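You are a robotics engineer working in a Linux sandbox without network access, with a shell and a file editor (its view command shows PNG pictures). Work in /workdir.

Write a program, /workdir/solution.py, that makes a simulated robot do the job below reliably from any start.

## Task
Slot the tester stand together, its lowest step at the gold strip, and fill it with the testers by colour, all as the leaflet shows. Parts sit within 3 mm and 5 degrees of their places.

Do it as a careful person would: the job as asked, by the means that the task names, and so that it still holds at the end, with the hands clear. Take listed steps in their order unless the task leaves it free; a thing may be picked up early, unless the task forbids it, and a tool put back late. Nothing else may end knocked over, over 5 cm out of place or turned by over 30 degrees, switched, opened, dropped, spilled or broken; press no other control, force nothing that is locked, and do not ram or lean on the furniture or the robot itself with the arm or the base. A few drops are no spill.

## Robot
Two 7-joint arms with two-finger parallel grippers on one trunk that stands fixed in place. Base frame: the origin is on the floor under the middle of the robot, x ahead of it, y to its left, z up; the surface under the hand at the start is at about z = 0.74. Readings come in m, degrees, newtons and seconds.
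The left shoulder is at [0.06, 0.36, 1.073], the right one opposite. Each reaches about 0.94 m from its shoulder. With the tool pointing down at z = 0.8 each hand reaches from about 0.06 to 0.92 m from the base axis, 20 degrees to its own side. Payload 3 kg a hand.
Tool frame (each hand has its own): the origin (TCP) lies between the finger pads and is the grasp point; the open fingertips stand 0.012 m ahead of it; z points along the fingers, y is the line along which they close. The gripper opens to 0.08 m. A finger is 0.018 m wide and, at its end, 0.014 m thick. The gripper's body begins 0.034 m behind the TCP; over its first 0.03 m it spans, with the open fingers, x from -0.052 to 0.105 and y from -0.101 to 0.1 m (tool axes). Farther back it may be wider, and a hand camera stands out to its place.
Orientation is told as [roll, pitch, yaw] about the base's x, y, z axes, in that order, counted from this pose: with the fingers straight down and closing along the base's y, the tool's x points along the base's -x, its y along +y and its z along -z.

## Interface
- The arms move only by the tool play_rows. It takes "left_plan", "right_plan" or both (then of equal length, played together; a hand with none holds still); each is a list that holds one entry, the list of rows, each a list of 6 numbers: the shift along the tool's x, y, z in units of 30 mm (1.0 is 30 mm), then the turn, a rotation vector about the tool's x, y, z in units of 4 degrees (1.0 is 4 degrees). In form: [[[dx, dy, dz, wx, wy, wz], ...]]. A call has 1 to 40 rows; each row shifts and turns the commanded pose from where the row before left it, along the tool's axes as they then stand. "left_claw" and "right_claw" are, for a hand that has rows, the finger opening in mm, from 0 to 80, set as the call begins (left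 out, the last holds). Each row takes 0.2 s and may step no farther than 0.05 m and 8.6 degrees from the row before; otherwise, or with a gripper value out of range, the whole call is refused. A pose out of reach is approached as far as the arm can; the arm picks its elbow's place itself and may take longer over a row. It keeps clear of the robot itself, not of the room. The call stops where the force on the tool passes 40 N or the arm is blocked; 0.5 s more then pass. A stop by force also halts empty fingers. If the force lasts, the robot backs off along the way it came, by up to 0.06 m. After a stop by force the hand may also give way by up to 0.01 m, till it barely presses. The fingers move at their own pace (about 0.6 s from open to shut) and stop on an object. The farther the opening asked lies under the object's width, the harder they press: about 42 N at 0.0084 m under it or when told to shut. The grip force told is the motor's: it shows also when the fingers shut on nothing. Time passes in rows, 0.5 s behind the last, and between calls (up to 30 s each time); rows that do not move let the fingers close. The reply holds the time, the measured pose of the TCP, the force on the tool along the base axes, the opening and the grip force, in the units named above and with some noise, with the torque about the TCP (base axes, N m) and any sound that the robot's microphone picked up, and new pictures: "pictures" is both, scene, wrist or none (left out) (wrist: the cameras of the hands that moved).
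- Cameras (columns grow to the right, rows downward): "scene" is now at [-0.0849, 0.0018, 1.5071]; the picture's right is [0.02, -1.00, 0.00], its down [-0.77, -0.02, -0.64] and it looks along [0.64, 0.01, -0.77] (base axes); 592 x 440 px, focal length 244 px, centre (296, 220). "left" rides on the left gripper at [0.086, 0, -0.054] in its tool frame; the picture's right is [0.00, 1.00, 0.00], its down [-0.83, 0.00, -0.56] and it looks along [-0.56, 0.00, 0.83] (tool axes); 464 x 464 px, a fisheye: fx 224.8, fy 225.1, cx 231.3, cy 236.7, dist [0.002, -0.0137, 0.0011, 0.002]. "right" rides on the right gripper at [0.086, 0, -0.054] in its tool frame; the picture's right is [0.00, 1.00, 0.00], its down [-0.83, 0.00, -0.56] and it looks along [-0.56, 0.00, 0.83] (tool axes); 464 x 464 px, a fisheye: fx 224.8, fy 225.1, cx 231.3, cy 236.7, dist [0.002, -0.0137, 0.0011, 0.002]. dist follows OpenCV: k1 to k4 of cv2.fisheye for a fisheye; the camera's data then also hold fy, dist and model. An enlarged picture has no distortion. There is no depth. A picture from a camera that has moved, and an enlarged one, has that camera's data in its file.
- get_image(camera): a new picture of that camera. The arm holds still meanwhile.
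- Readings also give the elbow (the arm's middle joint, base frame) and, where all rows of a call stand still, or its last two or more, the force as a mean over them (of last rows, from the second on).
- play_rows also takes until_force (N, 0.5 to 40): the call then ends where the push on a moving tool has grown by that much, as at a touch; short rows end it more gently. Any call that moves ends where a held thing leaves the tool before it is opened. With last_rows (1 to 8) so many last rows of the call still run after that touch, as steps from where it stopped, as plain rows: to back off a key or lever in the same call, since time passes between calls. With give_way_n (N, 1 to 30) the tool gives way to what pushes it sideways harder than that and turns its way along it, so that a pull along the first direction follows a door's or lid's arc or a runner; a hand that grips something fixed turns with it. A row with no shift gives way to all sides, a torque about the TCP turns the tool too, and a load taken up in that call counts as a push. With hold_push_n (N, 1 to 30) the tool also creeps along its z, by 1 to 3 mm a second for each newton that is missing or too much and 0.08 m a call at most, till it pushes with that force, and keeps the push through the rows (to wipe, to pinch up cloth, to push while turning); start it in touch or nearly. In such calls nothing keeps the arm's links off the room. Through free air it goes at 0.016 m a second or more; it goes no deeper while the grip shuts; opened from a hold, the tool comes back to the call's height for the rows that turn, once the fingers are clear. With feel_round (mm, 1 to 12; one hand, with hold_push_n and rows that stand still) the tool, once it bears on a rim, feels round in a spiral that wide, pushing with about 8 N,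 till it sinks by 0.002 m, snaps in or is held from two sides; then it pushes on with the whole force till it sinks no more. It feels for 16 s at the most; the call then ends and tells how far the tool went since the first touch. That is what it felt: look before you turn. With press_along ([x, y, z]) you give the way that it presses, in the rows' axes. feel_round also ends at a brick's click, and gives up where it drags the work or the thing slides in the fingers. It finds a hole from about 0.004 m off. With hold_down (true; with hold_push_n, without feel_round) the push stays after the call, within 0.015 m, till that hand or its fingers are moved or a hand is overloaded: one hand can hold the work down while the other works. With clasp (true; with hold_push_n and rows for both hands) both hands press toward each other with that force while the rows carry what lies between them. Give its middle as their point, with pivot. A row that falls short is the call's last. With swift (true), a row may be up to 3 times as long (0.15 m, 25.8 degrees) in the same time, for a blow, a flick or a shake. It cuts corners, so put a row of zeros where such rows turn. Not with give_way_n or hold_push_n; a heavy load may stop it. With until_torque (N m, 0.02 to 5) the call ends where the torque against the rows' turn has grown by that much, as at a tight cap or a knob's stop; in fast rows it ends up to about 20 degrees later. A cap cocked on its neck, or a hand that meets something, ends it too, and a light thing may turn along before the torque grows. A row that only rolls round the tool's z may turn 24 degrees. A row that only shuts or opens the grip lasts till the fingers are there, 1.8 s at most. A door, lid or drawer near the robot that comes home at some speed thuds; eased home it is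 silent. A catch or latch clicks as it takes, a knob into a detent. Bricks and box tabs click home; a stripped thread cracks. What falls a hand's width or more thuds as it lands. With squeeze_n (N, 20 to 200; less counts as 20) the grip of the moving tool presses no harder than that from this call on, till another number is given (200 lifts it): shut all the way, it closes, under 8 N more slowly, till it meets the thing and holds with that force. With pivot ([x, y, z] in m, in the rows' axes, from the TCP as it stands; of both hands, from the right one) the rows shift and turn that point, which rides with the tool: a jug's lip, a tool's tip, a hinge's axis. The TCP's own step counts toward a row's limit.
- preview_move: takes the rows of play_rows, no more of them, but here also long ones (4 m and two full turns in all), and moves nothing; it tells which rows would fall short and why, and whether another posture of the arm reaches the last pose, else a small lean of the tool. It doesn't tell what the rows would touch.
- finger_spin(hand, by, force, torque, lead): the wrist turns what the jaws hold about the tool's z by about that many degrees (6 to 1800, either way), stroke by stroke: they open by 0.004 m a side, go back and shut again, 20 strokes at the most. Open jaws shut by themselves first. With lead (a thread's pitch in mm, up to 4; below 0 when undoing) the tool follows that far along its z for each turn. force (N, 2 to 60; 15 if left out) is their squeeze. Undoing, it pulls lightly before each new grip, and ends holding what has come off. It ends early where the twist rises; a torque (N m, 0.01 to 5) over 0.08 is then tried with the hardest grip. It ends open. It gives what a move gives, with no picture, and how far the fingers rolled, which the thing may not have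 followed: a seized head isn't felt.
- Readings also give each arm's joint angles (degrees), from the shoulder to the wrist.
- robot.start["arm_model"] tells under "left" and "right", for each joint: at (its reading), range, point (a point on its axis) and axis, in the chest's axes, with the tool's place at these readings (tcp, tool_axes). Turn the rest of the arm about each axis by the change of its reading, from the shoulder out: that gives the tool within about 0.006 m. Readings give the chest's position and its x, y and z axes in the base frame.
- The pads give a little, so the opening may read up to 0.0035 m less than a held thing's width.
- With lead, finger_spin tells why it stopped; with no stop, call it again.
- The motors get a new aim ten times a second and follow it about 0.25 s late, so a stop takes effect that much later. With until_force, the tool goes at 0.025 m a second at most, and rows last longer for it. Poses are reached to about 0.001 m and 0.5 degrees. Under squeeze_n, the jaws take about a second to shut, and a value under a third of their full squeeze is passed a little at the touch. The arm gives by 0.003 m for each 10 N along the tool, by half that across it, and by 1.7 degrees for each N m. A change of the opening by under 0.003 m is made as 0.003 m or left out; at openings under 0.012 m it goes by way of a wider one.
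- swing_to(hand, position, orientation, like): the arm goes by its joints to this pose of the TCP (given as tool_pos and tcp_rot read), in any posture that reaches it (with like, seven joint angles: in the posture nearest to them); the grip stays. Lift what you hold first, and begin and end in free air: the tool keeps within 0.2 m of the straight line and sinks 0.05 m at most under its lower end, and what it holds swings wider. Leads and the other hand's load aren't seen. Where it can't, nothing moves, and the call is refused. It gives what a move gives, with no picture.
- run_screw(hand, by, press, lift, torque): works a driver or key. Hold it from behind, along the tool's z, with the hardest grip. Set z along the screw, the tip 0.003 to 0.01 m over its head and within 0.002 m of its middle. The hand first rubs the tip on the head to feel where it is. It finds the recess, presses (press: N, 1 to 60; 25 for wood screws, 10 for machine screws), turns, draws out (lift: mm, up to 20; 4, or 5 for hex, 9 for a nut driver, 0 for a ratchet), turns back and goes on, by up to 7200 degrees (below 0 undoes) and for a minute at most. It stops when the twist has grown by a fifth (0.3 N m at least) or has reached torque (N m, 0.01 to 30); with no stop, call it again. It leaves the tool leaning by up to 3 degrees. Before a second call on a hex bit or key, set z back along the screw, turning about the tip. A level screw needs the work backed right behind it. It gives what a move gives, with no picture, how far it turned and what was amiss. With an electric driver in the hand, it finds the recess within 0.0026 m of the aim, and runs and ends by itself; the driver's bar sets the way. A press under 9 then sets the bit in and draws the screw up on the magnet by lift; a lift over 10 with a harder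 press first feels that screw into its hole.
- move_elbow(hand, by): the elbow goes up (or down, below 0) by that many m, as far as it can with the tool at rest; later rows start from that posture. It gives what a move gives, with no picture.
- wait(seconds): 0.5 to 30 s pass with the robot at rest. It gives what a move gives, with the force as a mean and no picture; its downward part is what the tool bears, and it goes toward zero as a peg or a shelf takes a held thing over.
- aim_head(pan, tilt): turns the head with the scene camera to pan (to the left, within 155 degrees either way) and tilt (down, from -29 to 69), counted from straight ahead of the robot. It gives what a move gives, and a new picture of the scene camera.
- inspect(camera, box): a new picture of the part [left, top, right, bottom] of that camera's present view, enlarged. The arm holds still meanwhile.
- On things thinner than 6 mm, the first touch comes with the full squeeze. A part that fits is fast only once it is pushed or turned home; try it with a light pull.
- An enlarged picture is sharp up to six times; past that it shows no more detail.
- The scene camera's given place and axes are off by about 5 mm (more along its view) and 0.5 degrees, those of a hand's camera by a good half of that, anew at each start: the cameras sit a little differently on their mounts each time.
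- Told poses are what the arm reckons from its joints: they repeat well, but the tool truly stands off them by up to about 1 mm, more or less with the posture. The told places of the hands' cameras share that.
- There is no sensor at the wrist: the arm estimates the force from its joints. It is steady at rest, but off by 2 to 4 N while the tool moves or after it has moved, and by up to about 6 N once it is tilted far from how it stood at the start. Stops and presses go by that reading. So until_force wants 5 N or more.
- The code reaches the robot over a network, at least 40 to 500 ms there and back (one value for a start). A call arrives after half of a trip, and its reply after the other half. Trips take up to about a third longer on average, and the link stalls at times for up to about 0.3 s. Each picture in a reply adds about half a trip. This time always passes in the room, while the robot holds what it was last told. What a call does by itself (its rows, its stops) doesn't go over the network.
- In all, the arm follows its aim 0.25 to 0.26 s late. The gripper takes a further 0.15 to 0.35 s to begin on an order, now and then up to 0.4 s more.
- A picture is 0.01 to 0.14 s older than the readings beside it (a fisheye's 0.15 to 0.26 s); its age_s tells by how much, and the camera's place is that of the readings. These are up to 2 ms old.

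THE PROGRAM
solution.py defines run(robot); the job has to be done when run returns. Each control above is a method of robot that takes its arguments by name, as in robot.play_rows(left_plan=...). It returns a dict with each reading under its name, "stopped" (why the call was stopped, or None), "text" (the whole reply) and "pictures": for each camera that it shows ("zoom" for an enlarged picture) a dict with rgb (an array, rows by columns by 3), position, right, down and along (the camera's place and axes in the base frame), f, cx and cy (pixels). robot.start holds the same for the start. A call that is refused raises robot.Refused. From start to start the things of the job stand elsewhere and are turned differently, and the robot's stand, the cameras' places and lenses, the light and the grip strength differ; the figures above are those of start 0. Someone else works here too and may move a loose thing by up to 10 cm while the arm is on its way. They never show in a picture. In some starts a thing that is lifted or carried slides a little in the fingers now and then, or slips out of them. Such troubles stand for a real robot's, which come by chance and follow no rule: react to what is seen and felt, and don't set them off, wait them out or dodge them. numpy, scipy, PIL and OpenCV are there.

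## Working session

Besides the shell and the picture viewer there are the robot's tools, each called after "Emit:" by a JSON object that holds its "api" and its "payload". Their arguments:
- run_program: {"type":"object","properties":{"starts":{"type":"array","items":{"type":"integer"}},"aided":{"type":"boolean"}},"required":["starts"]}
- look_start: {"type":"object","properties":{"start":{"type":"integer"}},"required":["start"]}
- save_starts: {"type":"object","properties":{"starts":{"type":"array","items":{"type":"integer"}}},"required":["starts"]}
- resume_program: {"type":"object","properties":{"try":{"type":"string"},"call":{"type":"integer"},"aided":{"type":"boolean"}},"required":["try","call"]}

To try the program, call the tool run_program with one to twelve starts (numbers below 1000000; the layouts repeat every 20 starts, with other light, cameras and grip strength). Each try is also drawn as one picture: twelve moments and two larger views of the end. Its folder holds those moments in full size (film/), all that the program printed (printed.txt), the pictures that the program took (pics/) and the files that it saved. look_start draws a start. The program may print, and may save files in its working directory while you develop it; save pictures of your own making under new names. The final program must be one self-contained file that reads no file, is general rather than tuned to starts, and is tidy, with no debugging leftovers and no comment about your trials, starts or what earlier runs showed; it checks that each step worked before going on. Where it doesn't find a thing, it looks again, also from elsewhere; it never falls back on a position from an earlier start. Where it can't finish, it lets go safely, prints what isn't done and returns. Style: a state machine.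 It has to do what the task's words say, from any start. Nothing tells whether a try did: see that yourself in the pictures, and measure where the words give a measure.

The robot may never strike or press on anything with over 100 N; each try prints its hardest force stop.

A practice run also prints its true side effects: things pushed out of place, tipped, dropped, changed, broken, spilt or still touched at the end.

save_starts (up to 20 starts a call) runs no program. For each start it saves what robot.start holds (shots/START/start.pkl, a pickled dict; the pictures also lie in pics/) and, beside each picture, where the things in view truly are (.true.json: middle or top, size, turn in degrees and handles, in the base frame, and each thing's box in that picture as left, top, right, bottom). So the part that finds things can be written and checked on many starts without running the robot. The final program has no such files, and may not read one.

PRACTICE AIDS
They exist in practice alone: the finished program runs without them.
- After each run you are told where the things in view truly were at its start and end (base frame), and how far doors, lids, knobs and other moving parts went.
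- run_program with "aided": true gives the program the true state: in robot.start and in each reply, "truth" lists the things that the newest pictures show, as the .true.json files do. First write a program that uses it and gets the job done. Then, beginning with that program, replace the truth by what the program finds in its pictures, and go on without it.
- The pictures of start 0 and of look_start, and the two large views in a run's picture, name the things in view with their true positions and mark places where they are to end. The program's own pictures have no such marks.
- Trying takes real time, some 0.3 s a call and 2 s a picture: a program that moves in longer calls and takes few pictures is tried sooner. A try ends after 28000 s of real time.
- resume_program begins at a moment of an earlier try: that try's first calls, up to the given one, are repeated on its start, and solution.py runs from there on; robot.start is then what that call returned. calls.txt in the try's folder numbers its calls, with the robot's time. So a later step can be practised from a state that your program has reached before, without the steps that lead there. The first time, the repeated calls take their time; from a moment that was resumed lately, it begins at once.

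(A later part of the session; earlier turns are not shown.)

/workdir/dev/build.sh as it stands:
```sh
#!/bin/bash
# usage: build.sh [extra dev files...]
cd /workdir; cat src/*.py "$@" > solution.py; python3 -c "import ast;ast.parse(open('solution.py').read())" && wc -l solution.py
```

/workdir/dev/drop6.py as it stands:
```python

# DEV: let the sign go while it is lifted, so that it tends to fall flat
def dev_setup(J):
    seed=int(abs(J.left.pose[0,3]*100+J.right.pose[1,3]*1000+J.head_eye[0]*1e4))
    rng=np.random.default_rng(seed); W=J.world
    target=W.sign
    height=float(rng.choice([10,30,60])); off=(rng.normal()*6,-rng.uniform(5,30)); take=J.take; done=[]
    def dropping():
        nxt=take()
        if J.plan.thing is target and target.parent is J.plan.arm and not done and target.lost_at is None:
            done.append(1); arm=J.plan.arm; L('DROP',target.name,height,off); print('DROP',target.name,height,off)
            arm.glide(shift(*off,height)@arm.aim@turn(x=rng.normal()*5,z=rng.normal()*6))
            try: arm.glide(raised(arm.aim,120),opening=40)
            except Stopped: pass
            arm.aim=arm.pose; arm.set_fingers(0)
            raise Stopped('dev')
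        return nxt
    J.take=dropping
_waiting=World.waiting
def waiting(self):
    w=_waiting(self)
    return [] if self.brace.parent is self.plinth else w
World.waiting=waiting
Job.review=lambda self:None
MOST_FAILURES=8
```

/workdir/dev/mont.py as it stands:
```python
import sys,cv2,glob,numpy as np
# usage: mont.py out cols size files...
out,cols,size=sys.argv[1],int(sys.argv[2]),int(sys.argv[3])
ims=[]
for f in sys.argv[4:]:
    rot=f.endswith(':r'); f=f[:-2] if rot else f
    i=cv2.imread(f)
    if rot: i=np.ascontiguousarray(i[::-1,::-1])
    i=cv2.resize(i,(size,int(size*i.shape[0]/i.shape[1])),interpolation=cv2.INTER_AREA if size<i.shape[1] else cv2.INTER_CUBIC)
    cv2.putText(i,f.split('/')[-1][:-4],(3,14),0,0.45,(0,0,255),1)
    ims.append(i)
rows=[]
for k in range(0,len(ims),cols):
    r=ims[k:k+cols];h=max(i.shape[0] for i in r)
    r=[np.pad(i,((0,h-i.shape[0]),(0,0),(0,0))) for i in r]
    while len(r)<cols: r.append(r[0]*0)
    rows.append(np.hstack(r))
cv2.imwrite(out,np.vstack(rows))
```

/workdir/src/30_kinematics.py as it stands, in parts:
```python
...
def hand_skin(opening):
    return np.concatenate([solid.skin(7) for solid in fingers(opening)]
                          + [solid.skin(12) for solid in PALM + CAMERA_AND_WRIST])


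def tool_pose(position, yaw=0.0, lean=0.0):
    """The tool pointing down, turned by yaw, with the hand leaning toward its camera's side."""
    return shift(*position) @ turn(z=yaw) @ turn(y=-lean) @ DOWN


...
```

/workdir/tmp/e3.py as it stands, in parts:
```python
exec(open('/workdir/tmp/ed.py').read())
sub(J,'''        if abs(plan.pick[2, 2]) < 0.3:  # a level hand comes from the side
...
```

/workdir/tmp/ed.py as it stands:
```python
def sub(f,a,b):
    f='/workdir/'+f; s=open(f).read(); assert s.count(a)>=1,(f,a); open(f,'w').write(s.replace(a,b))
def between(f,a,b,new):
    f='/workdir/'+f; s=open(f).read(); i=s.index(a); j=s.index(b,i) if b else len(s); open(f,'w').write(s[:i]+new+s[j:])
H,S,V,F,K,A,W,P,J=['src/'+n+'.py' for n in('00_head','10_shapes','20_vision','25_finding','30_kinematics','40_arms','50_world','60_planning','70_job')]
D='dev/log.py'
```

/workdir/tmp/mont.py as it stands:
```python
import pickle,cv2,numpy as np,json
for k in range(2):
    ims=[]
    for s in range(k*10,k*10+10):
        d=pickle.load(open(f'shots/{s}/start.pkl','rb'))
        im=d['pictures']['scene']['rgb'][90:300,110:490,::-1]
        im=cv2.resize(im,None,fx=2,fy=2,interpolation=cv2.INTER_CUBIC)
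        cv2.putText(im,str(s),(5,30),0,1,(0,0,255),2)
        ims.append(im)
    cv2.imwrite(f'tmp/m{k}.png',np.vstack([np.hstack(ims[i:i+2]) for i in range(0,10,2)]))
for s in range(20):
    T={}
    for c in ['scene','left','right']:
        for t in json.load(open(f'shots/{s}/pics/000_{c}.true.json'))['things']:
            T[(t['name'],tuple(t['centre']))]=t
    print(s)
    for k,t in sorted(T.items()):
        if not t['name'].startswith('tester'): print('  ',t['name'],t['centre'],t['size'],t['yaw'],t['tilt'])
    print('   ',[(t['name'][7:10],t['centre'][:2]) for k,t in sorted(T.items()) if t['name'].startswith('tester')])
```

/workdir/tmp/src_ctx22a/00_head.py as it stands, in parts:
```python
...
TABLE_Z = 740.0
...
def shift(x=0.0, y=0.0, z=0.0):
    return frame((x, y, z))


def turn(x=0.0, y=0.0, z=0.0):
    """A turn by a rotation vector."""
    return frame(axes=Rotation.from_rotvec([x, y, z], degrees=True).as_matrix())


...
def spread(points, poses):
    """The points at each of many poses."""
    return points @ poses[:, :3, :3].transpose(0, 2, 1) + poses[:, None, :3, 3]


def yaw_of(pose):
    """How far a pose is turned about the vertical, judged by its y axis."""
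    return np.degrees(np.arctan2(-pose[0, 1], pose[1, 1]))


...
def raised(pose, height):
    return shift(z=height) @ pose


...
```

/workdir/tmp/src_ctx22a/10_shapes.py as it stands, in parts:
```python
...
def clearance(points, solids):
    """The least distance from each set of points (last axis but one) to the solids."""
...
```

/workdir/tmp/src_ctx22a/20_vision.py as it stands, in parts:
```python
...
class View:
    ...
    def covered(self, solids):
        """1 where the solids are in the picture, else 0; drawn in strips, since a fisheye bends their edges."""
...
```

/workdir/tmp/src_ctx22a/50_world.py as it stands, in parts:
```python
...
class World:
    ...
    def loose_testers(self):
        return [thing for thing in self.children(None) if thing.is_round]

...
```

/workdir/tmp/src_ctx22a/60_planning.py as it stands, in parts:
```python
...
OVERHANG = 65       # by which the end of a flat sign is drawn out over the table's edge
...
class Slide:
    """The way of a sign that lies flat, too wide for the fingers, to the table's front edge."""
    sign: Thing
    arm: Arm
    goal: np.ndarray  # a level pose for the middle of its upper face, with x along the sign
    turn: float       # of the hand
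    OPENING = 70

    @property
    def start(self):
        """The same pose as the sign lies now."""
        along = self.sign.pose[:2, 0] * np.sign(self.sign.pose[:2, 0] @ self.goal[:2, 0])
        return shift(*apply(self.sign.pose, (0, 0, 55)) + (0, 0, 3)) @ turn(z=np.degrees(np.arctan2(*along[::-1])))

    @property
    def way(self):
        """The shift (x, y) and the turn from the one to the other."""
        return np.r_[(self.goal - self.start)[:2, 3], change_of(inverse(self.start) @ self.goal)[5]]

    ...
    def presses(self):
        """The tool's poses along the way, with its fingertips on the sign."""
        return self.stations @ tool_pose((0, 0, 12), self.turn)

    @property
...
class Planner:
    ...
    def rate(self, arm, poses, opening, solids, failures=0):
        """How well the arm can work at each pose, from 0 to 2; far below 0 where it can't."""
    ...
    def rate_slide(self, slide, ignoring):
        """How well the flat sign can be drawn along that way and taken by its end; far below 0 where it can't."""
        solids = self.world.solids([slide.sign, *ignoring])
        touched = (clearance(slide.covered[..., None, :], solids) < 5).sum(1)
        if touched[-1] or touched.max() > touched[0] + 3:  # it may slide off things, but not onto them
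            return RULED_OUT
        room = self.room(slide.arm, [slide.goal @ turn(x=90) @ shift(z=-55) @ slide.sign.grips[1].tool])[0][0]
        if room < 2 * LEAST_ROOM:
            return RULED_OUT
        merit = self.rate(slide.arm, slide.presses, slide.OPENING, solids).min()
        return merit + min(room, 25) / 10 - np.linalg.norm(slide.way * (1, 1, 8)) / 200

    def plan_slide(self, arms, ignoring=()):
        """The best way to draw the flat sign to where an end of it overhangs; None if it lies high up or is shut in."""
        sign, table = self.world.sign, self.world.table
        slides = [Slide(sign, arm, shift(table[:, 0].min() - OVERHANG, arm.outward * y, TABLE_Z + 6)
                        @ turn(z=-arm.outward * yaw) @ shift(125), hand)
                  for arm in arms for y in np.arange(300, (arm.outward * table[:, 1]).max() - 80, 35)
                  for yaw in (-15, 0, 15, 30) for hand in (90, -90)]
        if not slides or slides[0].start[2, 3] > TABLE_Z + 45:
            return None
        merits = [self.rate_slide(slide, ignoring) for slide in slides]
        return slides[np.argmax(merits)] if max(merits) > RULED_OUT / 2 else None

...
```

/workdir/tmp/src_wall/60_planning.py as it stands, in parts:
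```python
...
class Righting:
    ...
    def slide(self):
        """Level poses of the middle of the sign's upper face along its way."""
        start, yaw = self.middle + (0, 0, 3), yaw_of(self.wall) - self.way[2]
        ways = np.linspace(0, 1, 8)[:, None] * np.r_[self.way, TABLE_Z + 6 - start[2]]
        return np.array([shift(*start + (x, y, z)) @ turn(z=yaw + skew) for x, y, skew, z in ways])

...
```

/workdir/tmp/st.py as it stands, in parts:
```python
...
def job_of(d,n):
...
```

```bash
cd /workdir; python3 - <<'E'
exec(open('/workdir/tmp/ed.py').read())
sub(P,'''    turn: float       # of the hand
''','''    tool: np.ndarray  # in that pose's frame, with the fingertips on the sign
''')
sub(P,'''        """The tool's poses along the way, with its fingertips on the sign."""
        return self.stations @ tool_pose((0, 0, 12), self.turn)
''','''        """The tool's poses along the way."""
        return self.stations @ self.tool
''')
sub(P,'''touched.max() > touched[0] + 3:''','''touched.max() > 1.15 * touched[0] + 3:''')
sub(P,'''        slides = [Slide(sign, arm, shift(table[:, 0].min() - OVERHANG, arm.outward * y, TABLE_Z + 6)
                        @ turn(z=-arm.outward * yaw) @ shift(125), hand)
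                  for arm in arms for y in np.arange(300, (arm.outward * table[:, 1]).max() - 80, 35)
                  for yaw in (-15, 0, 15, 30) for hand in (90, -90)]
        if not slides or slides[0].start[2, 3] > TABLE_Z + 45:
''','''        slides = [Slide(sign, arm, shift(table[:, 0].min() - OVERHANG, arm.outward * y, TABLE_Z + 6)
                        @ turn(z=-arm.outward * yaw) @ shift(125), tool_pose((0, 0, 12), arm.outward * hand, lean))
                  for arm in arms for y in np.arange(470, (arm.outward * table[:, 1]).max() - 70, 30)
                  for yaw in (-15, 0, 15, 30) for hand, lean in ((-90, 0), (90, 0), (90, -25))]
        if not slides or slides[0].start[2, 3] > TABLE_Z + 55:
''')
E
cat > tmp/t_q.py <<'E'
exec(open('/workdir/tmp/st.py').read())
import time
for d,n in (('082_start0',91),('082_start5',93),('082_start15',93),('082_start2',92),('082_start4',92),('069_start7',125)):
    J,P=job_of(d,n); W=J.world; sign=W.sign; pl=J.planner; table=W.table
    for ign in ((),W.loose_testers()):
        t=time.time(); s=pl.plan_slide(J.arms,ign)
        print(d,len(ign),s and (s.arm.side,s.goal[:3,3],round(yaw_of(s.goal)),s.tool[:3,2],s.tool[:3,0],s.way,round(pl.rate_slide(s,ign),2)),'%.1f s'%(time.time()-t))
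E
python3 tmp/t_q.py | cut -c1-260; sed -n 190,222p src/70_job.py; sed -n 395,450p src/70_job.py
```

```text
082_start0 0 None 2.5 s
082_start0 11 None 2.5 s
082_start5 0 ('right', array([ 339.3, -527.5,  746. ]), 30, array([-0. ,  0.4, -0.9]), array([-0. ,  0.9,  0.4]), array([-266.7,  -82.2,   25.1]), np.float64(2.19)) 1.3 s
082_start5 11 ('right', array([ 339.3, -527.5,  746. ]), 30, array([-0. ,  0.4, -0.9]), array([-0. ,  0.9,  0.4]), array([-266.7,  -82.2,   25.1]), np.float64(2.19)) 1.0 s
082_start15 0 ('right', array([ 247.7, -617.6,  746. ]), 15, array([-0. ,  0.4, -0.9]), array([-0. ,  0.9,  0.4]), array([-246.9, -141.5,   32. ]), np.float64(2.18)) 1.6 s
082_start15 11 ('right', array([ 247.7, -617.6,  746. ]), 15, array([-0. ,  0.4, -0.9]), array([-0. ,  0.9,  0.4]), array([-246.9, -141.5,   32. ]), np.float64(2.18)) 1.5 s
082_start2 0 None 1.2 s
082_start2 11 ('right', array([ 331.3, -527.5,  746. ]), 30, array([-0. ,  0.4, -0.9]), array([-0. ,  0.9,  0.4]), array([-260.1, -122.7,   27.9]), np.float64(2.05)) 1.1 s
082_start4 0 ('right', array([ 351.7, -617.6,  746. ]), 15, array([-0. ,  0.4, -0.9]), array([-0. ,  0.9,  0.4]), array([-271.1, -168.2,   16.2]), np.float64(2.22)) 2.3 s
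082_start4 11 ('right', array([ 351.7, -617.6,  746. ]), 15, array([-0. ,  0.4, -0.9]), array([-0. ,  0.9,  0.4]), array([-271.1, -168.2,   16.2]), np.float64(2.22)) 2.2 s
069_start7 0 ('right', array([ 499.7, -497.6,  746. ]), 15, array([-0. ,  0.4, -0.9]), array([-0. ,  0.9,  0.4]), array([-298.2, -107. ,   19.9]), np.float64(1.54)) 1.2 s
069_start7 11 ('right', array([ 487.3, -467.5,  746. ]), 30, array([-0. ,  0.4, -0.9]), array([-0. ,  0.9,  0.4]), array([-310.7,  -76.8,   34.9]), np.float64(1.87)) 1.0 s

    def draw_sign(self):
        """Draw the flat sign under the fingertips till an end of it stands out over the table's edge."""
        slide = self.slide
        arm, sign, hover = slide.arm, slide.sign, raised(slide.presses[0], 130)
        self.park(self.other(arm))
        self.travel(arm, hover)
        shown = self.world.track_around(hover[:3, 3], arm.look(hover, opening=slide.OPENING), sign)
        press = slide.presses[0]
        if shown and distance(raised(press, 130), hover) < 10:
            arm.glide(raised(press, 15), step=25, rest=1)
            arm.glide(raised(press, -6), until_force=8)
            arm.drag(slide.way, SIGN_PUSH)
            sign.set(shift(*(arm.pose - press)[:2, 3]) @ sign.pose)
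        sign.forget()
        return self.failed(sign)

    def pinch_sign(self):
        """Take the flat sign by its overhanging end, with the hand level."""
        plan = self.plan
        arm, sign = plan.arm, plan.thing
        self.park(self.other(arm))
        self.travel(arm, self.hover_over(plan))
        arm.set_fingers(plan.grip.opening)
        if not self.grasp(plan):
            sign.forget()
            return self.failed(sign)
        arm.glide(raised(arm.aim, 25), step=10)
        return self.choose

    def take(self):
        """Look at the thing from close above, grip it and lift it."""
        world, plan = self.world, self.plan
        yaw = 42 if self.world.children(arm) else 72  # a held board hides what lies straight ahead
        pose = tool_pose((360, arm.outward * 600, 1130), -arm.outward * yaw, 28)
        if distance(arm.aim, pose) > 10:
            self.travel(arm, pose)

    def hover_over(self, plan):
        """The pose over the grip at which the fingertips are well above the thing and any tester."""
        thing = plan.thing
        passed_sideways = thing in self.world.shelves and thing.parent in self.arms
        if passed_sideways or thing is self.world.sign and plan.grip.lying:  # a level hand comes from the side
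            return plan.pick @ shift(z=-60)
        post = 40 * (thing.shape is CHEEK and not thing.is_lying)  # the fingers go down beside it
        top = max(apply(thing.pose, thing.shape.skin)[:, 2].max() - post, TABLE_Z + 90)
        return raised(plan.pick, top + 30 - plan.pick[2, 3])

    def grasp(self, plan):
        """Go down from the hover and shut the fingers; tells whether they hold the thing."""
        arm, grip, hover = plan.arm, plan.grip, self.hover_over(plan)
        up = unit((hover - plan.pick)[:3, 3]) if grip.lying else plan.thing.pose[:3, 2]
        arm.glide(hover, shift(*up * min(36, distance(hover, plan.pick))) @ plan.pick, step=25)
        arm.glide(plan.pick, until_force=10)
        if distance(arm.pose, plan.pick) < 4:
            if arm.set_fingers(0) and abs(arm.gap + 0.8 - grip.width) < 2.5:
                plan.thing.hold(arm, grip, plan.thing.pose @ turn(z=plan.turn))
                return True
            arm.set_fingers(grip.opening)
        arm.glide(hover)
        return False

    def let_go(self, plan, goal):
        """Lower the held thing till it stands on the table, open the fingers and back away."""
        arm, thing = plan.arm, plan.thing
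        arm.glide(raised(goal, -4) @ inverse(thing.local), until_force=9)
        # The sign tips over if it has room to lean.
        arm.set_fingers(plan.grip.width + 3 if thing is self.world.sign else plan.grip.release)
        thing.set(goal)
        arm.glide(raised(arm.aim, 55), step=20)

    def slide_in(self, plan, goal):
        """Lower the held thing to its goal; tells how far short of that it stays."""
        arm, thing = plan.arm, plan.thing
        aside = shift(*RETRY_SHIFTS[thing.catches % len(RETRY_SHIFTS)])
        way = [*(thing.entry or [shift(z=thing.depth + 6)]), shift(z=-2.5)]
        way = [goal @ aside @ pose @ inverse(thing.local) for pose in way]
        arm.glide(way[0], rest=1)
        arm.glide(*way[1:], until_force=14 if thing in self.world.shelves else 9)
        height = self.height_left(arm, thing, goal)
        if HOME_WITHIN < height < thing.depth + 3 and thing.is_round:
            arm.feel_for_pocket()
        elif HOME_WITHIN < height < thing.bite:
            arm.glide(raised(goal, -4) @ inverse(thing.local), until_force=22)
        else:
            return height
        return self.height_left(arm, thing, goal)

    def height_left(self, arm, thing, goal):
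```

```bash
cd /workdir; cat > tmp/t_r.py <<'E'
exec(open('/workdir/tmp/st.py').read())
J,P=job_of('082_start0',91); W=J.world; sign=W.sign; pl=J.planner; table=W.table; arm=J.right
solids=W.solids([sign,*W.loose_testers()])
for y in (500,560,590):
  for yaw in (0,15,30):
    for hand,lean in ((-90,0),(90,0),(90,-25)):
        s=Slide(sign,arm,shift(table[:,0].min()-OVERHANG,arm.outward*y,TABLE_Z+6)@turn(z=-arm.outward*yaw)@shift(125),tool_pose((0,0,12),arm.outward*hand,lean))
        touched=(clearance(s.covered[...,None,:],solids)<5).sum(1)
        print(y,yaw,hand,lean,touched,clearance(spread(hand_skin(70),s.presses),solids).round())
E
python3 tmp/t_r.py | cut -c1-220
```

```text
500 0 -90 0 [288 312 210 102  39   0   0   0] [ 20.  -3.  13.   8.  27.  62.  95. 132.]
500 0 90 0 [288 312 210 102  39   0   0   0] [ 20.  -3.  13.   8.  27.  62.  95. 132.]
500 0 90 -25 [288 312 210 102  39   0   0   0] [ 21.  -3.  10.   7.  24.  58. 104. 148.]
500 15 -90 0 [288 312 232 138  69  24   2   0] [20. -2. 12.  8.  3. 31. 53. 89.]
500 15 90 0 [288 312 232 138  69  24   2   0] [20. -2. 12.  8.  3. 31. 53. 89.]
500 15 90 -25 [288 312 232 138  69  24   2   0] [ 21.  -2.   7.   5.   5.  27.  68. 100.]
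500 30 -90 0 [288 308 242 164  95  42   2   0] [20. -3. -0.  8.  2. 21. 44. 82.]
500 30 90 0 [288 308 242 164  95  42   2   0] [20. -3. -0.  8.  2. 21. 44. 82.]
500 30 90 -25 [288 308 242 164  95  42   2   0] [21. -3. -3.  5. -0. 21. 43. 80.]
560 0 -90 0 [288 312 168  68   0   0   0   0] [ 20.  -2.  13.  20.  61.  90. 141. 188.]
560 0 90 0 [288 312 168  68   0   0   0   0] [ 20.  -2.  13.  20.  45.  69. 109. 164.]
560 0 90 -25 [288 312 168  68   0   0   0   0] [ 21.  -1.  10.  19.  57. 100. 147. 196.]
560 15 -90 0 [288 312 195  94  27   0   0   0] [ 20.  -2.  13.   8.  36.  69.  97. 138.]
560 15 90 0 [288 312 195  94  27   0   0   0] [ 20.  -2.  13.   8.  36.  69.  97. 138.]
560 15 90 -25 [288 312 195  94  27   0   0   0] [ 21.  -3.  10.   9.  32.  69. 113. 152.]
560 30 -90 0 [288 308 214 120  55  15   0   0] [ 20.  -2.  13.   8.  12.  45.  64. 112.]
560 30 90 0 [288 308 214 120  55  15   0   0] [ 20.  -2.  13.   8.  12.  45.  64. 112.]
560 30 90 -25 [288 308 214 120  55  15   0   0] [ 21.  -2.  10.   5.  10.  46.  74. 117.]
590 0 -90 0 [288 312 147  44   0   0   0   0] [ 20.   3.  13.  32.  69. 105. 161. 200.]
590 0 90 0 [288 312 147  44   0   0   0   0] [ 20.   3.  13.  32.  57.  73. 122. 182.]
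590 0 90 -25 [288 312 147  44   0   0   0   0] [ 21.  -1.  10.  29.  75. 119. 162. 200.]
590 15 -90 0 [288 312 177  72   7   0   0   0] [ 20.  -3.  13.  14.  53.  86. 121. 166.]
590 15 90 0 [288 312 177  72   7   0   0   0] [ 20.  -3.  13.  14.  50.  84. 121. 166.]
590 15 90 -25 [288 312 177  72   7   0   0   0] [ 21.  -2.  10.  15.  49.  90. 137. 180.]
590 30 -90 0 [288 308 197  99  35   5   0   0] [ 20.  -3.  13.   8.  29.  56.  83. 133.]
590 30 90 0 [288 308 197  99  35   5   0   0] [ 20.  -3.  13.   8.  29.  56.  83. 133.]
590 30 90 -25 [288 308 197  99  35   5   0   0] [ 21.  -3.  10.   7.  26.  65.  96. 141.]
```

```bash
cd /workdir; python3 - <<'E'
exec(open('/workdir/tmp/ed.py').read())
sub(P,'''        merit = self.rate(slide.arm, slide.presses, slide.OPENING, solids).min()
''','''        merit = self.rate(slide.arm, raised(slide.presses, 10), slide.OPENING, solids).min()
''')
E
python3 tmp/t_q.py | cut -c1-200 | head -4; dev/build.sh dev/log.py dev/drop6.py
```

```text
082_start0 0 None 2.7 s
082_start0 11 ('right', array([ 351.7, -557.6,  746. ]), 15, array([-0. ,  0.4, -0.9]), array([-0. ,  0.9,  0.4]), array([-314.7, -298.6,   15. ]), np.float64(0.57)) 2.8 s
082_start5 0 ('right', array([ 339.3, -527.5,  746. ]), 30, array([-0. ,  0.4, -0.9]), array([-0. ,  0.9,  0.4]), array([-266.7,  -82.2,   25.1]), np.float64(2.2)) 1.4 s
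082_start5 11 ('right', array([ 339.3, -527.5,  746. ]), 30, array([-0. ,  0.4, -0.9]), array([-0. ,  0.9,  0.4]), array([-266.7,  -82.2,   25.1]), np.float64(2.2)) 1.1 s
2526 solution.py
```

Emit:
{"api": "run_program", "payload": {"starts": [0,2,4,5,15,8,9,11], "aided": true}}

```text
start 0: the program ran to its end; ended at 344 s after 200 calls; force stops 0; side effects: stand sign is still touched; picture: runs/083_start0/film.png
truly, at the start (base frame, m): stand plinth middle [0.588, -0.025, 0.753], turned -7.0 degrees; stepped cheek middle [0.635, -0.192, 0.82], turned 0.0 degrees; stepped cheek middle [0.634, -0.242, 0.82], turned 0.0 degrees; cross brace middle [0.634, -0.292, 0.766], turned 0.0 degrees; header sign middle [0.634, -0.342, 0.801], turned 0.0 degrees; tester pot middle [0.379, -0.223, 0.76], turned 20.0 degrees; tester pot middle [0.343, 0.102, 0.76], turned 78.0 degrees; tester pot middle [0.343, -0.374, 0.76], turned -153.0 degrees; pot shelf middle [0.561, 0.3, 0.746], turned 3.0 degrees; tester dropper middle [0.482, 0.5, 0.784], turned 134.0 degrees; tester dropper middle [0.405, -0.32, 0.784], turned -160.0 degrees; tester dropper middle [0.408, 0.093, 0.784], turned 99.0 degrees; tester dropper middle [0.409, -0.04, 0.784], turned -175.0 degrees; bottle shelf middle [0.566, 0.216, 0.746], turned 0.0 degrees; tester spray middle [0.394, 0.018, 0.784], turned -60.0 degrees; tester spray middle [0.588, -0.447, 0.784], turned 37.0 degrees
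truly, at the end (base frame, m): stand plinth middle [0.588, -0.025, 0.753], turned -7.0 degrees; stepped cheek middle [0.482, -0.007, 0.826], turned 83.0 degrees; stepped cheek middle [0.696, -0.034, 0.826], turned 83.0 degrees; cross brace middle [0.589, -0.015, 0.797], turned -7.0 degrees; header sign middle [0.403, 0.561, 1.104], turned 138.0 degrees; tester pot middle [0.379, -0.223, 0.76], turned 20.0 degrees; tester pot middle [0.343, 0.102, 0.76], turned 78.0 degrees; tester pot middle [0.343, -0.374, 0.76], turned -153.0 degrees; pot shelf middle [0.561, 0.3, 0.746], turned 3.0 degrees; tester dropper middle [0.482, 0.5, 0.784], turned 134.0 degrees; tester dropper middle [0.405, -0.32, 0.784], turned -160.0 degrees; tester dropper middle [0.408, 0.093, 0.784], turned 99.0 degrees; tester dropper middle [0.409, -0.04, 0.784], turned -175.0 degrees; bottle shelf middle [0.566, 0.216, 0.746], turned 0.0 degrees; tester spray middle [0.394, 0.018, 0.784], turned -60.0 degrees; tester spray middle [0.46, -0.587, 0.754], turned 179.0 degrees
DROP header sign 30.0 (1.3992752567384583, -15.178481761711996)

start 2: the program ran to its end; ended at 583 s after 259 calls; force stops 0; side effects: none; picture: runs/083_start2/film.png
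truly, at the start (base frame, m): stand plinth middle [0.591, 0.016, 0.753], turned -101.0 degrees; stepped cheek middle [0.59, -0.181, 0.82], turned 2.0 degrees; stepped cheek middle [0.592, -0.231, 0.82], turned 2.0 degrees; cross brace middle [0.594, -0.281, 0.766], turned 2.0 degrees; header sign middle [0.596, -0.331, 0.801], turned 2.0 degrees; tester pot middle [0.433, -0.407, 0.76], turned -12.0 degrees; tester pot middle [0.34, 0.242, 0.76], turned -74.0 degrees; tester pot middle [0.373, -0.21, 0.76], turned 105.0 degrees; pot shelf middle [0.589, 0.322, 0.746], turned -1.0 degrees; tester dropper middle [0.413, 0.209, 0.784], turned -92.0 degrees; tester dropper middle [0.642, -0.395, 0.784], turned -61.0 degrees; tester dropper middle [0.346, -0.117, 0.784], turned 28.0 degrees; tester dropper middle [0.413, -0.121, 0.784], turned 5.0 degrees; bottle shelf middle [0.589, 0.222, 0.746], turned 2.0 degrees; tester spray middle [0.41, -0.046, 0.784], turned -177.0 degrees; tester spray middle [0.513, -0.436, 0.784], turned -116.0 degrees
truly, at the end (base frame, m): stand plinth middle [0.591, 0.016, 0.753], turned -101.0 degrees; stepped cheek middle [0.617, 0.121, 0.826], turned -11.0 degrees; stepped cheek middle [0.574, -0.091, 0.826], turned -11.0 degrees; cross brace middle [0.594, -0.281, 0.766], turned 2.0 degrees; header sign middle [0.343, -0.558, 0.743], turned 10.0 degrees; tester pot middle [0.324, -0.427, 0.76], turned -73.0 degrees; tester pot middle [0.34, 0.242, 0.76], turned -74.0 degrees; tester pot middle [0.373, -0.21, 0.76], turned 105.0 degrees; pot shelf middle [0.589, 0.322, 0.746], turned -1.0 degrees; tester dropper middle [0.413, 0.209, 0.784], turned -92.0 degrees; tester dropper middle [0.345, 0.077, 0.784], turned -153.0 degrees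; tester dropper middle [0.346, -0.117, 0.784], turned 28.0 degrees; tester dropper middle [0.413, -0.121, 0.784], turned 5.0 degrees; bottle shelf middle [0.589, 0.222, 0.746], turned 2.0 degrees; tester spray middle [0.41, -0.046, 0.784], turned -177.0 degrees; tester spray middle [0.345, -0.324, 0.784], turned 154.0 degrees
DROP header sign 10.0 (0.32520380033874235, -29.53329202249706)
Not done: cross brace, pot shelf, middle shelf, top shelf, header sign, pink spray, purple spray, teal spray, black spray, brown dropper, red dropper, orange dropper, blue dropper, white pot, yellow pot, green pot

start 4: the program ran to its end; ended at 347 s after 204 calls; force stops 0; side effects: stand sign is still touched; picture: runs/083_start4/film.png
truly, at the start (base frame, m): stand plinth middle [0.592, -0.071, 0.753], turned -86.0 degrees; stepped cheek middle [0.632, -0.265, 0.82], turned -1.0 degrees; stepped cheek middle [0.631, -0.315, 0.82], turned -1.0 degrees; cross brace middle [0.629, -0.365, 0.766], turned -1.0 degrees; header sign middle [0.628, -0.415, 0.801], turned -1.0 degrees; tester pot middle [0.422, -0.031, 0.76], turned 132.0 degrees; tester pot middle [0.355, 0.161, 0.76], turned -76.0 degrees; tester pot middle [0.347, -0.376, 0.76], turned 179.0 degrees; pot shelf middle [0.604, 0.214, 0.746], turned 0.0 degrees; tester dropper middle [0.401, 0.284, 0.784], turned -179.0 degrees; tester dropper middle [0.407, -0.422, 0.784], turned -167.0 degrees; tester dropper middle [0.33, -0.268, 0.784], turned 80.0 degrees; tester dropper middle [0.373, 0.098, 0.784], turned -157.0 degrees; bottle shelf middle [0.567, 0.128, 0.746], turned -2.0 degrees; tester spray middle [0.424, -0.296, 0.784], turned 43.0 degrees; tester spray middle [0.353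, -0.158, 0.784], turned 22.0 degrees
truly, at the end (base frame, m): stand plinth middle [0.592, -0.071, 0.753], turned -86.0 degrees; stepped cheek middle [0.59, 0.037, 0.826], turned 4.0 degrees; stepped cheek middle [0.605, -0.179, 0.826], turned 4.0 degrees; cross brace middle [0.602, -0.071, 0.797], turned 94.0 degrees; header sign middle [0.405, 0.56, 1.102], turned 138.0 degrees; tester pot middle [0.422, -0.031, 0.76], turned 132.0 degrees; tester pot middle [0.355, 0.161, 0.76], turned -76.0 degrees; tester pot middle [0.347, -0.376, 0.76], turned 179.0 degrees; pot shelf middle [0.604, 0.214, 0.746], turned 0.0 degrees; tester dropper middle [0.401, 0.284, 0.784], turned -179.0 degrees; tester dropper middle [0.407, -0.422, 0.784], turned -167.0 degrees; tester dropper middle [0.33, -0.268, 0.784], turned 80.0 degrees; tester dropper middle [0.373, 0.098, 0.784], turned -157.0 degrees; bottle shelf middle [0.567, 0.128, 0.746], turned -2.0 degrees; tester spray middle [0.424, -0.296, 0.784], turned 43.0 degrees; tester spray middle [0.353, -0.158, 0.784], turned 22.0 degrees
DROP header sign 60.0 (-3.4854758067643163, -25.149993709037176)

start 5: the program ran to its end; ended at 335 s after 195 calls; force stops 0; side effects: stand sign is still touched; picture: runs/083_start5/film.png
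truly, at the start (base frame, m): stand plinth middle [0.597, 0.009, 0.753], turned -97.0 degrees; stepped cheek middle [0.617, -0.207, 0.82], turned 3.0 degrees; stepped cheek middle [0.619, -0.257, 0.82], turned 3.0 degrees; cross brace middle [0.621, -0.307, 0.766], turned 3.0 degrees; header sign middle [0.624, -0.357, 0.801], turned 3.0 degrees; tester pot middle [0.418, -0.169, 0.76], turned 30.0 degrees; tester pot middle [0.471, 0.387, 0.76], turned -69.0 degrees; tester pot middle [0.43, -0.333, 0.76], turned 40.0 degrees; pot shelf middle [0.58, 0.306, 0.746], turned -1.0 degrees; tester dropper middle [0.375, 0.309, 0.784], turned 77.0 degrees; tester dropper middle [0.374, -0.233, 0.784], turned 12.0 degrees; tester dropper middle [0.379, 0.141, 0.784], turned 161.0 degrees; tester dropper middle [0.405, -0.053, 0.784], turned -148.0 degrees; bottle shelf middle [0.586, 0.216, 0.746], turned -6.0 degrees; tester spray middle [0.329, 0.001, 0.784], turned -26.0 degrees; tester spray middle [0.328, -0.108, 0.784], turned 114.0 degrees
truly, at the end (base frame, m): stand plinth middle [0.597, 0.009, 0.753], turned -97.0 degrees; stepped cheek middle [0.615, 0.116, 0.826], turned -6.0 degrees; stepped cheek middle [0.59, -0.099, 0.826], turned -6.0 degrees; cross brace middle [0.607, 0.008, 0.797], turned 83.0 degrees; header sign middle [0.404, 0.56, 1.105], turned 138.0 degrees; tester pot middle [0.418, -0.169, 0.76], turned 30.0 degrees; tester pot middle [0.471, 0.387, 0.76], turned -69.0 degrees; tester pot middle [0.43, -0.333, 0.76], turned 40.0 degrees; pot shelf middle [0.58, 0.306, 0.746], turned -1.0 degrees; tester dropper middle [0.375, 0.309, 0.784], turned 77.0 degrees; tester dropper middle [0.374, -0.233, 0.784], turned 12.0 degrees; tester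 dropper middle [0.379, 0.141, 0.784], turned 161.0 degrees; tester dropper middle [0.405, -0.053, 0.784], turned -148.0 degrees; bottle shelf middle [0.586, 0.216, 0.746], turned -6.0 degrees; tester spray middle [0.329, 0.001, 0.784], turned -26.0 degrees; tester spray middle [0.328, -0.108, 0.784], turned 114.0 degrees
DROP header sign 10.0 (-11.675748082853074, -7.369586820854963)

start 15: the program ran to its end; ended at 425 s after 188 calls; force stops 0; side effects: stand sign is still touched; picture: runs/083_start15/film.png
truly, at the start (base frame, m): stand plinth middle [0.504, -0.08, 0.753], turned 2.0 degrees; stepped cheek middle [0.505, -0.282, 0.82], turned -17.0 degrees; stepped cheek middle [0.49, -0.329, 0.82], turned -17.0 degrees; cross brace middle [0.476, -0.377, 0.766], turned -17.0 degrees; header sign middle [0.461, -0.425, 0.801], turned -17.0 degrees; tester pot middle [0.253, -0.436, 0.76], turned -91.0 degrees; tester pot middle [0.346, 0.42, 0.76], turned -59.0 degrees; tester pot middle [0.309, -0.031, 0.76], turned -87.0 degrees; pot shelf middle [0.468, 0.262, 0.746], turned 0.0 degrees; tester dropper middle [0.242, 0.158, 0.784], turned -177.0 degrees; tester dropper middle [0.234, -0.135, 0.784], turned 7.0 degrees; tester dropper middle [0.315, 0.054, 0.784], turned 140.0 degrees; tester dropper middle [0.481, 0.084, 0.784], turned -7.0 degrees; bottle shelf middle [0.485, 0.17, 0.746], turned 0.0 degrees; tester spray middle [0.311, -0.147, 0.784], turned 138.0 degrees; tester spray middle [0.242, -0.274, 0.784], turned -106.0 degrees
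truly, at the end (base frame, m): stand plinth middle [0.504, -0.08, 0.753], turned 2.0 degrees; stepped cheek middle [0.396, -0.079, 0.826], turned 92.0 degrees; stepped cheek middle [0.612, -0.072, 0.826], turned 92.0 degrees; cross brace middle [0.504, -0.07, 0.797], turned 2.0 degrees; header sign middle [0.396, -0.567, 1.039], turned 42.0 degrees; tester pot middle [0.221, -0.436, 0.76], turned -117.0 degrees; tester pot middle [0.346, 0.42, 0.76], turned -59.0 degrees; tester pot middle [0.309, -0.031, 0.76], turned -87.0 degrees; pot shelf middle [0.468, 0.262, 0.746], turned 0.0 degrees; tester dropper middle [0.242, 0.158, 0.784], turned -177.0 degrees; tester dropper middle [0.234, -0.135, 0.784], turned 7.0 degrees; tester dropper middle [0.315, 0.054, 0.784], turned 140.0 degrees; tester dropper middle [0.481, 0.084, 0.784], turned -7.0 degrees; bottle shelf middle [0.485, 0.17, 0.746], turned 0.0 degrees; tester spray middle [0.311, -0.147, 0.784], turned 138.0 degrees; tester spray middle [0.242, -0.274, 0.784], turned -106.0 degrees
DROP header sign 10.0 (1.8735058035678718, -19.390330461487054)

start 8: the program ran to its end; ended at 356 s after 211 calls; force stops 0; side effects: stand sign is still touched; picture: runs/083_start8/film.png
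truly, at the start (base frame, m): stand plinth middle [0.613, -0.032, 0.753], turned -84.0 degrees; stepped cheek middle [0.596, -0.229, 0.82], turned -1.0 degrees; stepped cheek middle [0.595, -0.279, 0.82], turned -1.0 degrees; cross brace middle [0.594, -0.329, 0.766], turned -1.0 degrees; header sign middle [0.593, -0.379, 0.801], turned -1.0 degrees; tester pot middle [0.419, -0.149, 0.76], turned 37.0 degrees; tester pot middle [0.405, 0.095, 0.76], turned -83.0 degrees; tester pot middle [0.348, -0.245, 0.76], turned 59.0 degrees; pot shelf middle [0.551, 0.276, 0.746], turned 0.0 degrees; tester dropper middle [0.401, 0.212, 0.784], turned 150.0 degrees; tester dropper middle [0.765, -0.443, 0.784], turned 167.0 degrees; tester dropper middle [0.367, 0.348, 0.784], turned 18.0 degrees; tester dropper middle [0.36, -0.02, 0.784], turned 141.0 degrees; bottle shelf middle [0.586, 0.175, 0.746], turned -3.0 degrees; tester spray middle [0.333, 0.112, 0.784], turned -16.0 degrees; tester spray middle [0.464, -0.501, 0.784], turned -48.0 degrees
truly, at the end (base frame, m): stand plinth middle [0.613, -0.032, 0.753], turned -84.0 degrees; stepped cheek middle [0.608, 0.076, 0.826], turned 6.0 degrees; stepped cheek middle [0.629, -0.139, 0.826], turned 6.0 degrees; cross brace middle [0.623, -0.031, 0.797], turned 96.0 degrees; header sign middle [0.404, 0.561, 1.106], turned 138.0 degrees; tester pot middle [0.419, -0.149, 0.76], turned 37.0 degrees; tester pot middle [0.405, 0.095, 0.76], turned -83.0 degrees; tester pot middle [0.348, -0.245, 0.76], turned 59.0 degrees; pot shelf middle [0.551, 0.276, 0.746], turned 0.0 degrees; tester dropper middle [0.401, 0.212, 0.784], turned 150.0 degrees; tester dropper middle [0.765, -0.443, 0.784], turned 167.0 degrees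; tester dropper middle [0.367, 0.348, 0.784], turned 18.0 degrees; tester dropper middle [0.36, -0.02, 0.784], turned 141.0 degrees; bottle shelf middle [0.586, 0.175, 0.746], turned -3.0 degrees; tester spray middle [0.333, 0.112, 0.784], turned -16.0 degrees; tester spray middle [0.371, -0.35, 0.784], turned 42.0 degrees
DROP header sign 60.0 (7.246291610860426, -18.011404560798024)

start 9: the program ran to its end; ended at 502 s after 272 calls; force stops 0; side effects: stand sign is still touched; picture: runs/083_start9/film.png
truly, at the start (base frame, m): stand plinth middle [0.808, 0.091, 0.753], turned -180.0 degrees; stepped cheek middle [0.716, -0.075, 0.82], turned 4.0 degrees; stepped cheek middle [0.72, -0.125, 0.82], turned 4.0 degrees; cross brace middle [0.724, -0.175, 0.766], turned 4.0 degrees; header sign middle [0.728, -0.225, 0.801], turned 4.0 degrees; tester pot middle [0.516, 0.09, 0.76], turned -132.0 degrees; tester pot middle [0.487, 0.007, 0.76], turned 178.0 degrees; tester pot middle [0.444, -0.285, 0.76], turned -24.0 degrees; pot shelf middle [0.695, 0.414, 0.746], turned -179.0 degrees; tester dropper middle [0.483, 0.214, 0.784], turned -97.0 degrees; tester dropper middle [0.499, -0.166, 0.784], turned -85.0 degrees; tester dropper middle [0.603, 0.026, 0.784], turned 42.0 degrees; tester dropper middle [0.429, -0.185, 0.784], turned -3.0 degrees; bottle shelf middle [0.697, 0.323, 0.746], turned 2.0 degrees; tester spray middle [0.425, 0.384, 0.784], turned -59.0 degrees; tester spray middle [0.438, -0.101, 0.784], turned 62.0 degrees
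truly, at the end (base frame, m): stand plinth middle [0.731, 0.124, 0.753], turned 178.0 degrees; stepped cheek middle [0.839, 0.116, 0.826], turned -92.0 degrees; stepped cheek middle [0.623, 0.122, 0.826], turned -92.0 degrees; cross brace middle [0.731, 0.114, 0.797], turned -1.0 degrees; header sign middle [0.397, -0.567, 1.039], turned 42.0 degrees; tester pot middle [0.516, 0.09, 0.76], turned -132.0 degrees; tester pot middle [0.487, 0.007, 0.76], turned 178.0 degrees; tester pot middle [0.444, -0.285, 0.76], turned -24.0 degrees; pot shelf middle [0.695, 0.414, 0.746], turned -179.0 degrees; tester dropper middle [0.444, 0.601, 0.784], turned 8.0 degrees; tester dropper middle [0.499, -0.166, 0.784], turned -85.0 degrees; tester dropper middle [0.521, -0.074, 0.784], turned 87.0 degrees; tester dropper middle [0.429, -0.185, 0.784], turned -3.0 degrees; bottle shelf middle [0.697, 0.323, 0.746], turned 2.0 degrees; tester spray middle [0.425, 0.384, 0.784], turned -59.0 degrees; tester spray middle [0.438, -0.101, 0.784], turned 62.0 degrees
DROP header sign 10.0 (1.744154297516069, -13.640867425501078)

start 11: the program ran to its end; ended at 302 s after 148 calls; force stops 0; side effects: stand sign is still touched; picture: runs/083_start11/film.png
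truly, at the start (base frame, m): stand plinth middle [0.571, 0.074, 0.753], turned -91.0 degrees; stepped cheek middle [0.568, -0.104, 0.82], turned -1.0 degrees; stepped cheek middle [0.567, -0.154, 0.82], turned -1.0 degrees; cross brace middle [0.567, -0.204, 0.766], turned -1.0 degrees; header sign middle [0.566, -0.254, 0.801], turned -1.0 degrees; tester pot middle [0.348, -0.343, 0.76], turned -50.0 degrees; tester pot middle [0.388, 0.333, 0.76], turned -71.0 degrees; tester pot middle [0.541, -0.355, 0.76], turned -126.0 degrees; pot shelf middle [0.599, 0.345, 0.746], turned -2.0 degrees; tester dropper middle [0.404, 0.399, 0.784], turned -51.0 degrees; tester dropper middle [0.727, -0.377, 0.784], turned -26.0 degrees; tester dropper middle [0.384, 0.082, 0.784], turned 112.0 degrees; tester dropper middle [0.339, -0.157, 0.784], turned 93.0 degrees; bottle shelf middle [0.567, 0.259, 0.746], turned 1.0 degrees; tester spray middle [0.343, 0.451, 0.784], turned -124.0 degrees; tester spray middle [0.377, -0.274, 0.784], turned -12.0 degrees
truly, at the end (base frame, m): stand plinth middle [0.571, 0.074, 0.753], turned -91.0 degrees; stepped cheek middle [0.578, 0.182, 0.826], turned -1.0 degrees; stepped cheek middle [0.573, -0.034, 0.826], turned -1.0 degrees; cross brace middle [0.581, 0.074, 0.797], turned -91.0 degrees; header sign middle [0.405, -0.559, 1.103], turned 42.0 degrees; tester pot middle [0.348, -0.343, 0.76], turned -50.0 degrees; tester pot middle [0.388, 0.333, 0.76], turned -71.0 degrees; tester pot middle [0.541, -0.355, 0.76], turned -126.0 degrees; pot shelf middle [0.599, 0.345, 0.746], turned -2.0 degrees; tester dropper middle [0.404, 0.399, 0.784], turned -51.0 degrees; tester dropper middle [0.727, -0.377, 0.784], turned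 -26.0 degrees; tester dropper middle [0.384, 0.082, 0.784], turned 112.0 degrees; tester dropper middle [0.339, -0.157, 0.784], turned 93.0 degrees; bottle shelf middle [0.567, 0.259, 0.746], turned 1.0 degrees; tester spray middle [0.343, 0.451, 0.784], turned -124.0 degrees; tester spray middle [0.377, -0.274, 0.784], turned -12.0 degrees
DROP header sign 30.0 (0.88188315313087, -26.802018037011308)
```

```bash
cd /workdir; for s in 2 0 15; do echo "== $s"; grep -v "fit " runs/083_start$s/log.txt | grep -E "STATE|DROP|STOP|REFUSED" | awk '/ DROP header/{c++} c>=1' | grep -v "STATE choose" | cut -c1-130 | head -44; done
```

```text
== 2
150.7 #79 DROP header sign 10.0 (0.32520380033874235, -29.53329202249706)
154.9 #82 STATE recover
156.7 #83 STATE failed header sign
156.7 #83 STATE search
171.2 #92    DROPPED header sign True [ 585.7 -356.4  748.5    1.3  106.3 -139.9]
171.2 #92 STATE set_aside purple spray
171.2 #92 STATE take purple spray right turn 75 grip [0] seating False
194.6 #94 STATE failed purple spray
194.6 #94 STATE set_aside red dropper
194.6 #94 STATE take red dropper right turn 0 grip [6] seating False
217.9 #100 STATE lay_down
231.4 #105     play_ r 1 {'until_force': 9} [347.9  75.4 811.8] [  -0.1  -44.9 -180. ] F [ 1.4 -1.2  0.1] gap 17.8 STOP the force 
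234.2 #107 STATE set_aside purple spray
234.2 #107 STATE take purple spray right turn 0 grip [6] seating False
255.7 #114 STATE lay_down
268.1 #119     play_ r 1 {'until_force': 9} [ 348.3 -325.1  811.8] [   0.   -45.1 -179.8] F [ 1.7 -1.  -0.2] gap 17.8 STOP the for
270.9 #121 STATE draw_sign
345.6 #168 STATE failed header sign
345.6 #168 STATE search
360.4 #177    DROPPED header sign True [ 332.2 -505.1  743.8   90.5    7.8    8.1]
360.4 #177 STATE pinch_sign
381.7 #182 STATE failed header sign
381.7 #182 STATE search
399.6 #192    DROPPED header sign True [ 332.1 -504.2  740.   -10.6  119.7 -123.9]
399.6 #192 STATE pinch_sign
421.0 #197 STATE failed header sign
421.0 #197 STATE search
438.9 #207    DROPPED header sign True [ 332.2 -504.7  744.1  -10.6  122.6 -121.1]
438.9 #207 STATE pinch_sign
460.3 #212 STATE failed header sign
460.3 #212 STATE search
478.2 #222    DROPPED header sign True [ 332.2 -504.7  743.8  -10.6  122.6 -121.1]
478.2 #222 STATE pinch_sign
499.8 #227 STATE failed header sign
499.8 #227 STATE search
517.8 #237    DROPPED header sign True [ 332.  -504.2  740.1  -10.6  119.7 -123.8]
517.8 #237 STATE pinch_sign
539.7 #242 STATE failed header sign
539.7 #242 STATE search
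557.5 #252    DROPPED header sign True [ 332.3 -504.8  744.   -10.7  122.7 -121.3]
557.5 #252 STATE pinch_sign
579.1 #257 STATE failed header sign
579.1 #257 STATE finish
583.2 #259 STATE report
== 0
132.7 #78 DROP header sign 30.0 (1.3992752567384583, -15.178481761711996)
135.8 #81 STATE recover
137.4 #82 STATE failed header sign
137.4 #82 STATE search
154.3 #91    DROPPED header sign True [ 642.  -395.   742.7   70.3   -2.7   -4.4]
154.3 #91 STATE set_aside purple spray
154.3 #91 STATE take purple spray right turn 75 grip [0] seating False
176.6 #93 STATE failed purple spray
176.6 #93 STATE draw_sign
189.0 #97     play_ r 1 {'until_force': 8} [ 637.8 -445.2  779.6] [ -0.1  25.2 -94.8] F [-1.1  0.8  1.6] gap 69.8 STOP the force o
247.6 #146 STATE failed header sign
247.6 #146 STATE search
260.5 #155    DROPPED header sign True [ 318.  -475.9  741.4  -28.1  109.5 -112.3]
260.5 #155 STATE pinch_sign
284.2 #161 STATE hand_over
305.8 #174 STATE take cross brace right turn 0 grip [0] seating True
320.2 #181 STATE put cross brace right turn 0 grip [0] seating True
340.6 #197 STATE check
== 15
181.5 #80 DROP header sign 10.0 (1.8735058035678718, -19.390330461487054)
186.1 #83 STATE recover
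188.1 #84 STATE failed header sign
188.1 #84 STATE search
208.4 #93    DROPPED header sign True [ 444.9 -487.4  762.7   17.4  116.9  118.9]
208.4 #93 STATE draw_sign
237.0 #97     play_ r 1 {'until_force': 8} [ 460.5 -434.3  780.8] [   0.    24.9 -107. ] F [ 0.1 -1.  -0.4] gap 70.4 STOP the forc
315.1 #144 STATE failed header sign
315.1 #144 STATE search
332.1 #153    DROPPED header sign True [ 253.6 -657.3  742.3    1.7 -126.3 -126.9]
332.1 #153 STATE pinch_sign
362.6 #159 STATE take cross brace left turn 0 grip [1] seating True
364.4 #161    REFUSED swing_to it found no way there; nothing moved
390.9 #169 STATE put cross brace left turn 0 grip [1] seating True
419.5 #185 STATE check
```

```bash
cd /workdir; grep -v "fit " runs/083_start2/log.txt | awk '/#177 STATE pinch/{c++} c>=1' | cut -c1-170 | head -14; grep "#17[0-7] .*fit SIGN" runs/083_start2/log.txt | tail -12 | cut -c1-150; ls runs/083_start2/film; ls runs/083_start2/*.jpg | tail -22 | head -8; python3 dev/mont.py tmp/m.png 2 700 runs/083_start2/film/0[789]* runs/083_start2/film/11*
```

```text
360.4 #177 STATE pinch_sign
376.2 #178     swing r 0  [ 181.1 -587.7  875.3] [ 90.2   1.  -80. ] F [-3.1 -0.8  3.8] gap 69.6  
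377.7 #179     play_ r 1 {'right_claw': 30.0} [ 181.3 -587.7  875.1] [ 90.1   0.9 -79.8] F [-3.  -0.7  3.6] gap 29.4  
379.7 #180     play_ r 7  [ 181.3 -588.1  754.8] [ 90.2   0.9 -79.8] F [-1.9  0.2  3.5] gap 29.4  right hand out of reach, approached as far as the arm can: row 6 (row 6:
380.7 #181     play_ r 2 {'until_force': 10} [ 183.6 -587.   753.7] [ 90.1   0.9 -79.8] F [-2.5 -0.1  3.3] gap 29.4  right hand out of reach, approached as far as the arm
381.7 #182     play_ r 1  [ 183.6 -587.1  753.9] [ 90.1   0.9 -79.8] F [-2.6 -0.1  3.3] gap 29.4  right hand out of reach, approached as far as the arm can: row 1 (row 1:
381.7 #182 STATE failed header sign
381.7 #182 STATE choose
381.7 #182 STATE search
382.7 #183     play_ l 1  [ 359.5  599.9 1129.8] [  0.  -27.9 -72.1] F [ 0.1  1.1 -1.4] gap 80.1  
384.7 #184     play_ r 6  [ 183.6 -586.6 1009.9] [ 89.9   1.  -79.9] F [-3.9  0.5  2.6] gap 29.4  
387.1 #185     swing r 0  [ 247.4 -486.   965.2] [ 37.5  37.8 -59.1] F [-1.   0.2  0.4] gap 29.4  
389.4 #186     swing r 0  [ 341.7 -418.  1005.7] [ -0.1   9.9 -67.3] F [-1.7 -1.  -0.5] gap 29.4  
390.6 #187     play_ r 2  [ 341.5 -418.2 1005.6] [  0.   10.  -67.3] F [-1.7 -1.  -0.4] gap 29.4  
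360.4 #177       fit SIGN pr 8 d [ -7.8   9.7  12.8 -12.3  -0.2   1.9] q 0.61 684 2.3
360.4 #177       fit SIGN pr 8 d [-9.6  8.8  6.9  2.3 -4.8  5. ] q 0.60 684 2.3
360.4 #177       fit SIGN pr 8 d [-9.7 -8.8 -6.8  2.4  4.7 -4.9] q 0.58 671 2.3
360.4 #177       fit SIGN pr 8 d [-0.5 -2.5 -0.7  1.3 -1.1 -4.4] q 0.22 710 2.5
360.4 #177       fit SIGN pr 8 d [-0.3  1.3  1.5 -1.4  1.   4.6] q 0.23 649 2.2
360.4 #177       fit SIGN pr 8 d [ 1.6 10.8 -9.4 13.9  2.3 -1.9] q 0.25 671 2.3
360.4 #177       fit SIGN pr 8 d [  1.7 -10.8   9.3  13.9  -2.4   1.9] q 0.24 680 2.3
360.4 #177       fit SIGN pr 8 d [18.1  2.2 -2.3  1.2 -1.3 -2.5] q 0.57 671 2.3
360.4 #177       fit SIGN pr 8 d [18.  -2.1  2.3  1.2  1.4  2.6] q 0.61 684 2.3
360.4 #177       fit SIGN pr 8 d [-0.8 -0.4 -6.   1.1 -2.9 -0. ] q 0.23 449 1.6
360.4 #177       fit SIGN pr 8 d [14.9 -0.5 -1.7  1.1  0.4 -0.1] q 0.24 466 1.6
360.4 #177       fit SIGN pr 8 d [ 4.  -0.3 -2.1  1.1  1.3  0.2] q 0.27 518 1.8
00_0s.png
01_24s.png
02_65s.png
03_87s.png
04_112s.png
05_140s.png
06_209s.png
07_263s.png
08_326s.png
09_400s.png
10_518s.png
11_583s.png
runs/083_start2/ov_103.jpg
runs/083_start2/ov_110.jpg
runs/083_start2/ov_117.jpg
runs/083_start2/ov_123.jpg
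runs/083_start2/ov_172.jpg
runs/083_start2/ov_174.jpg
runs/083_start2/ov_177.jpg
runs/083_start2/ov_187.jpg
```

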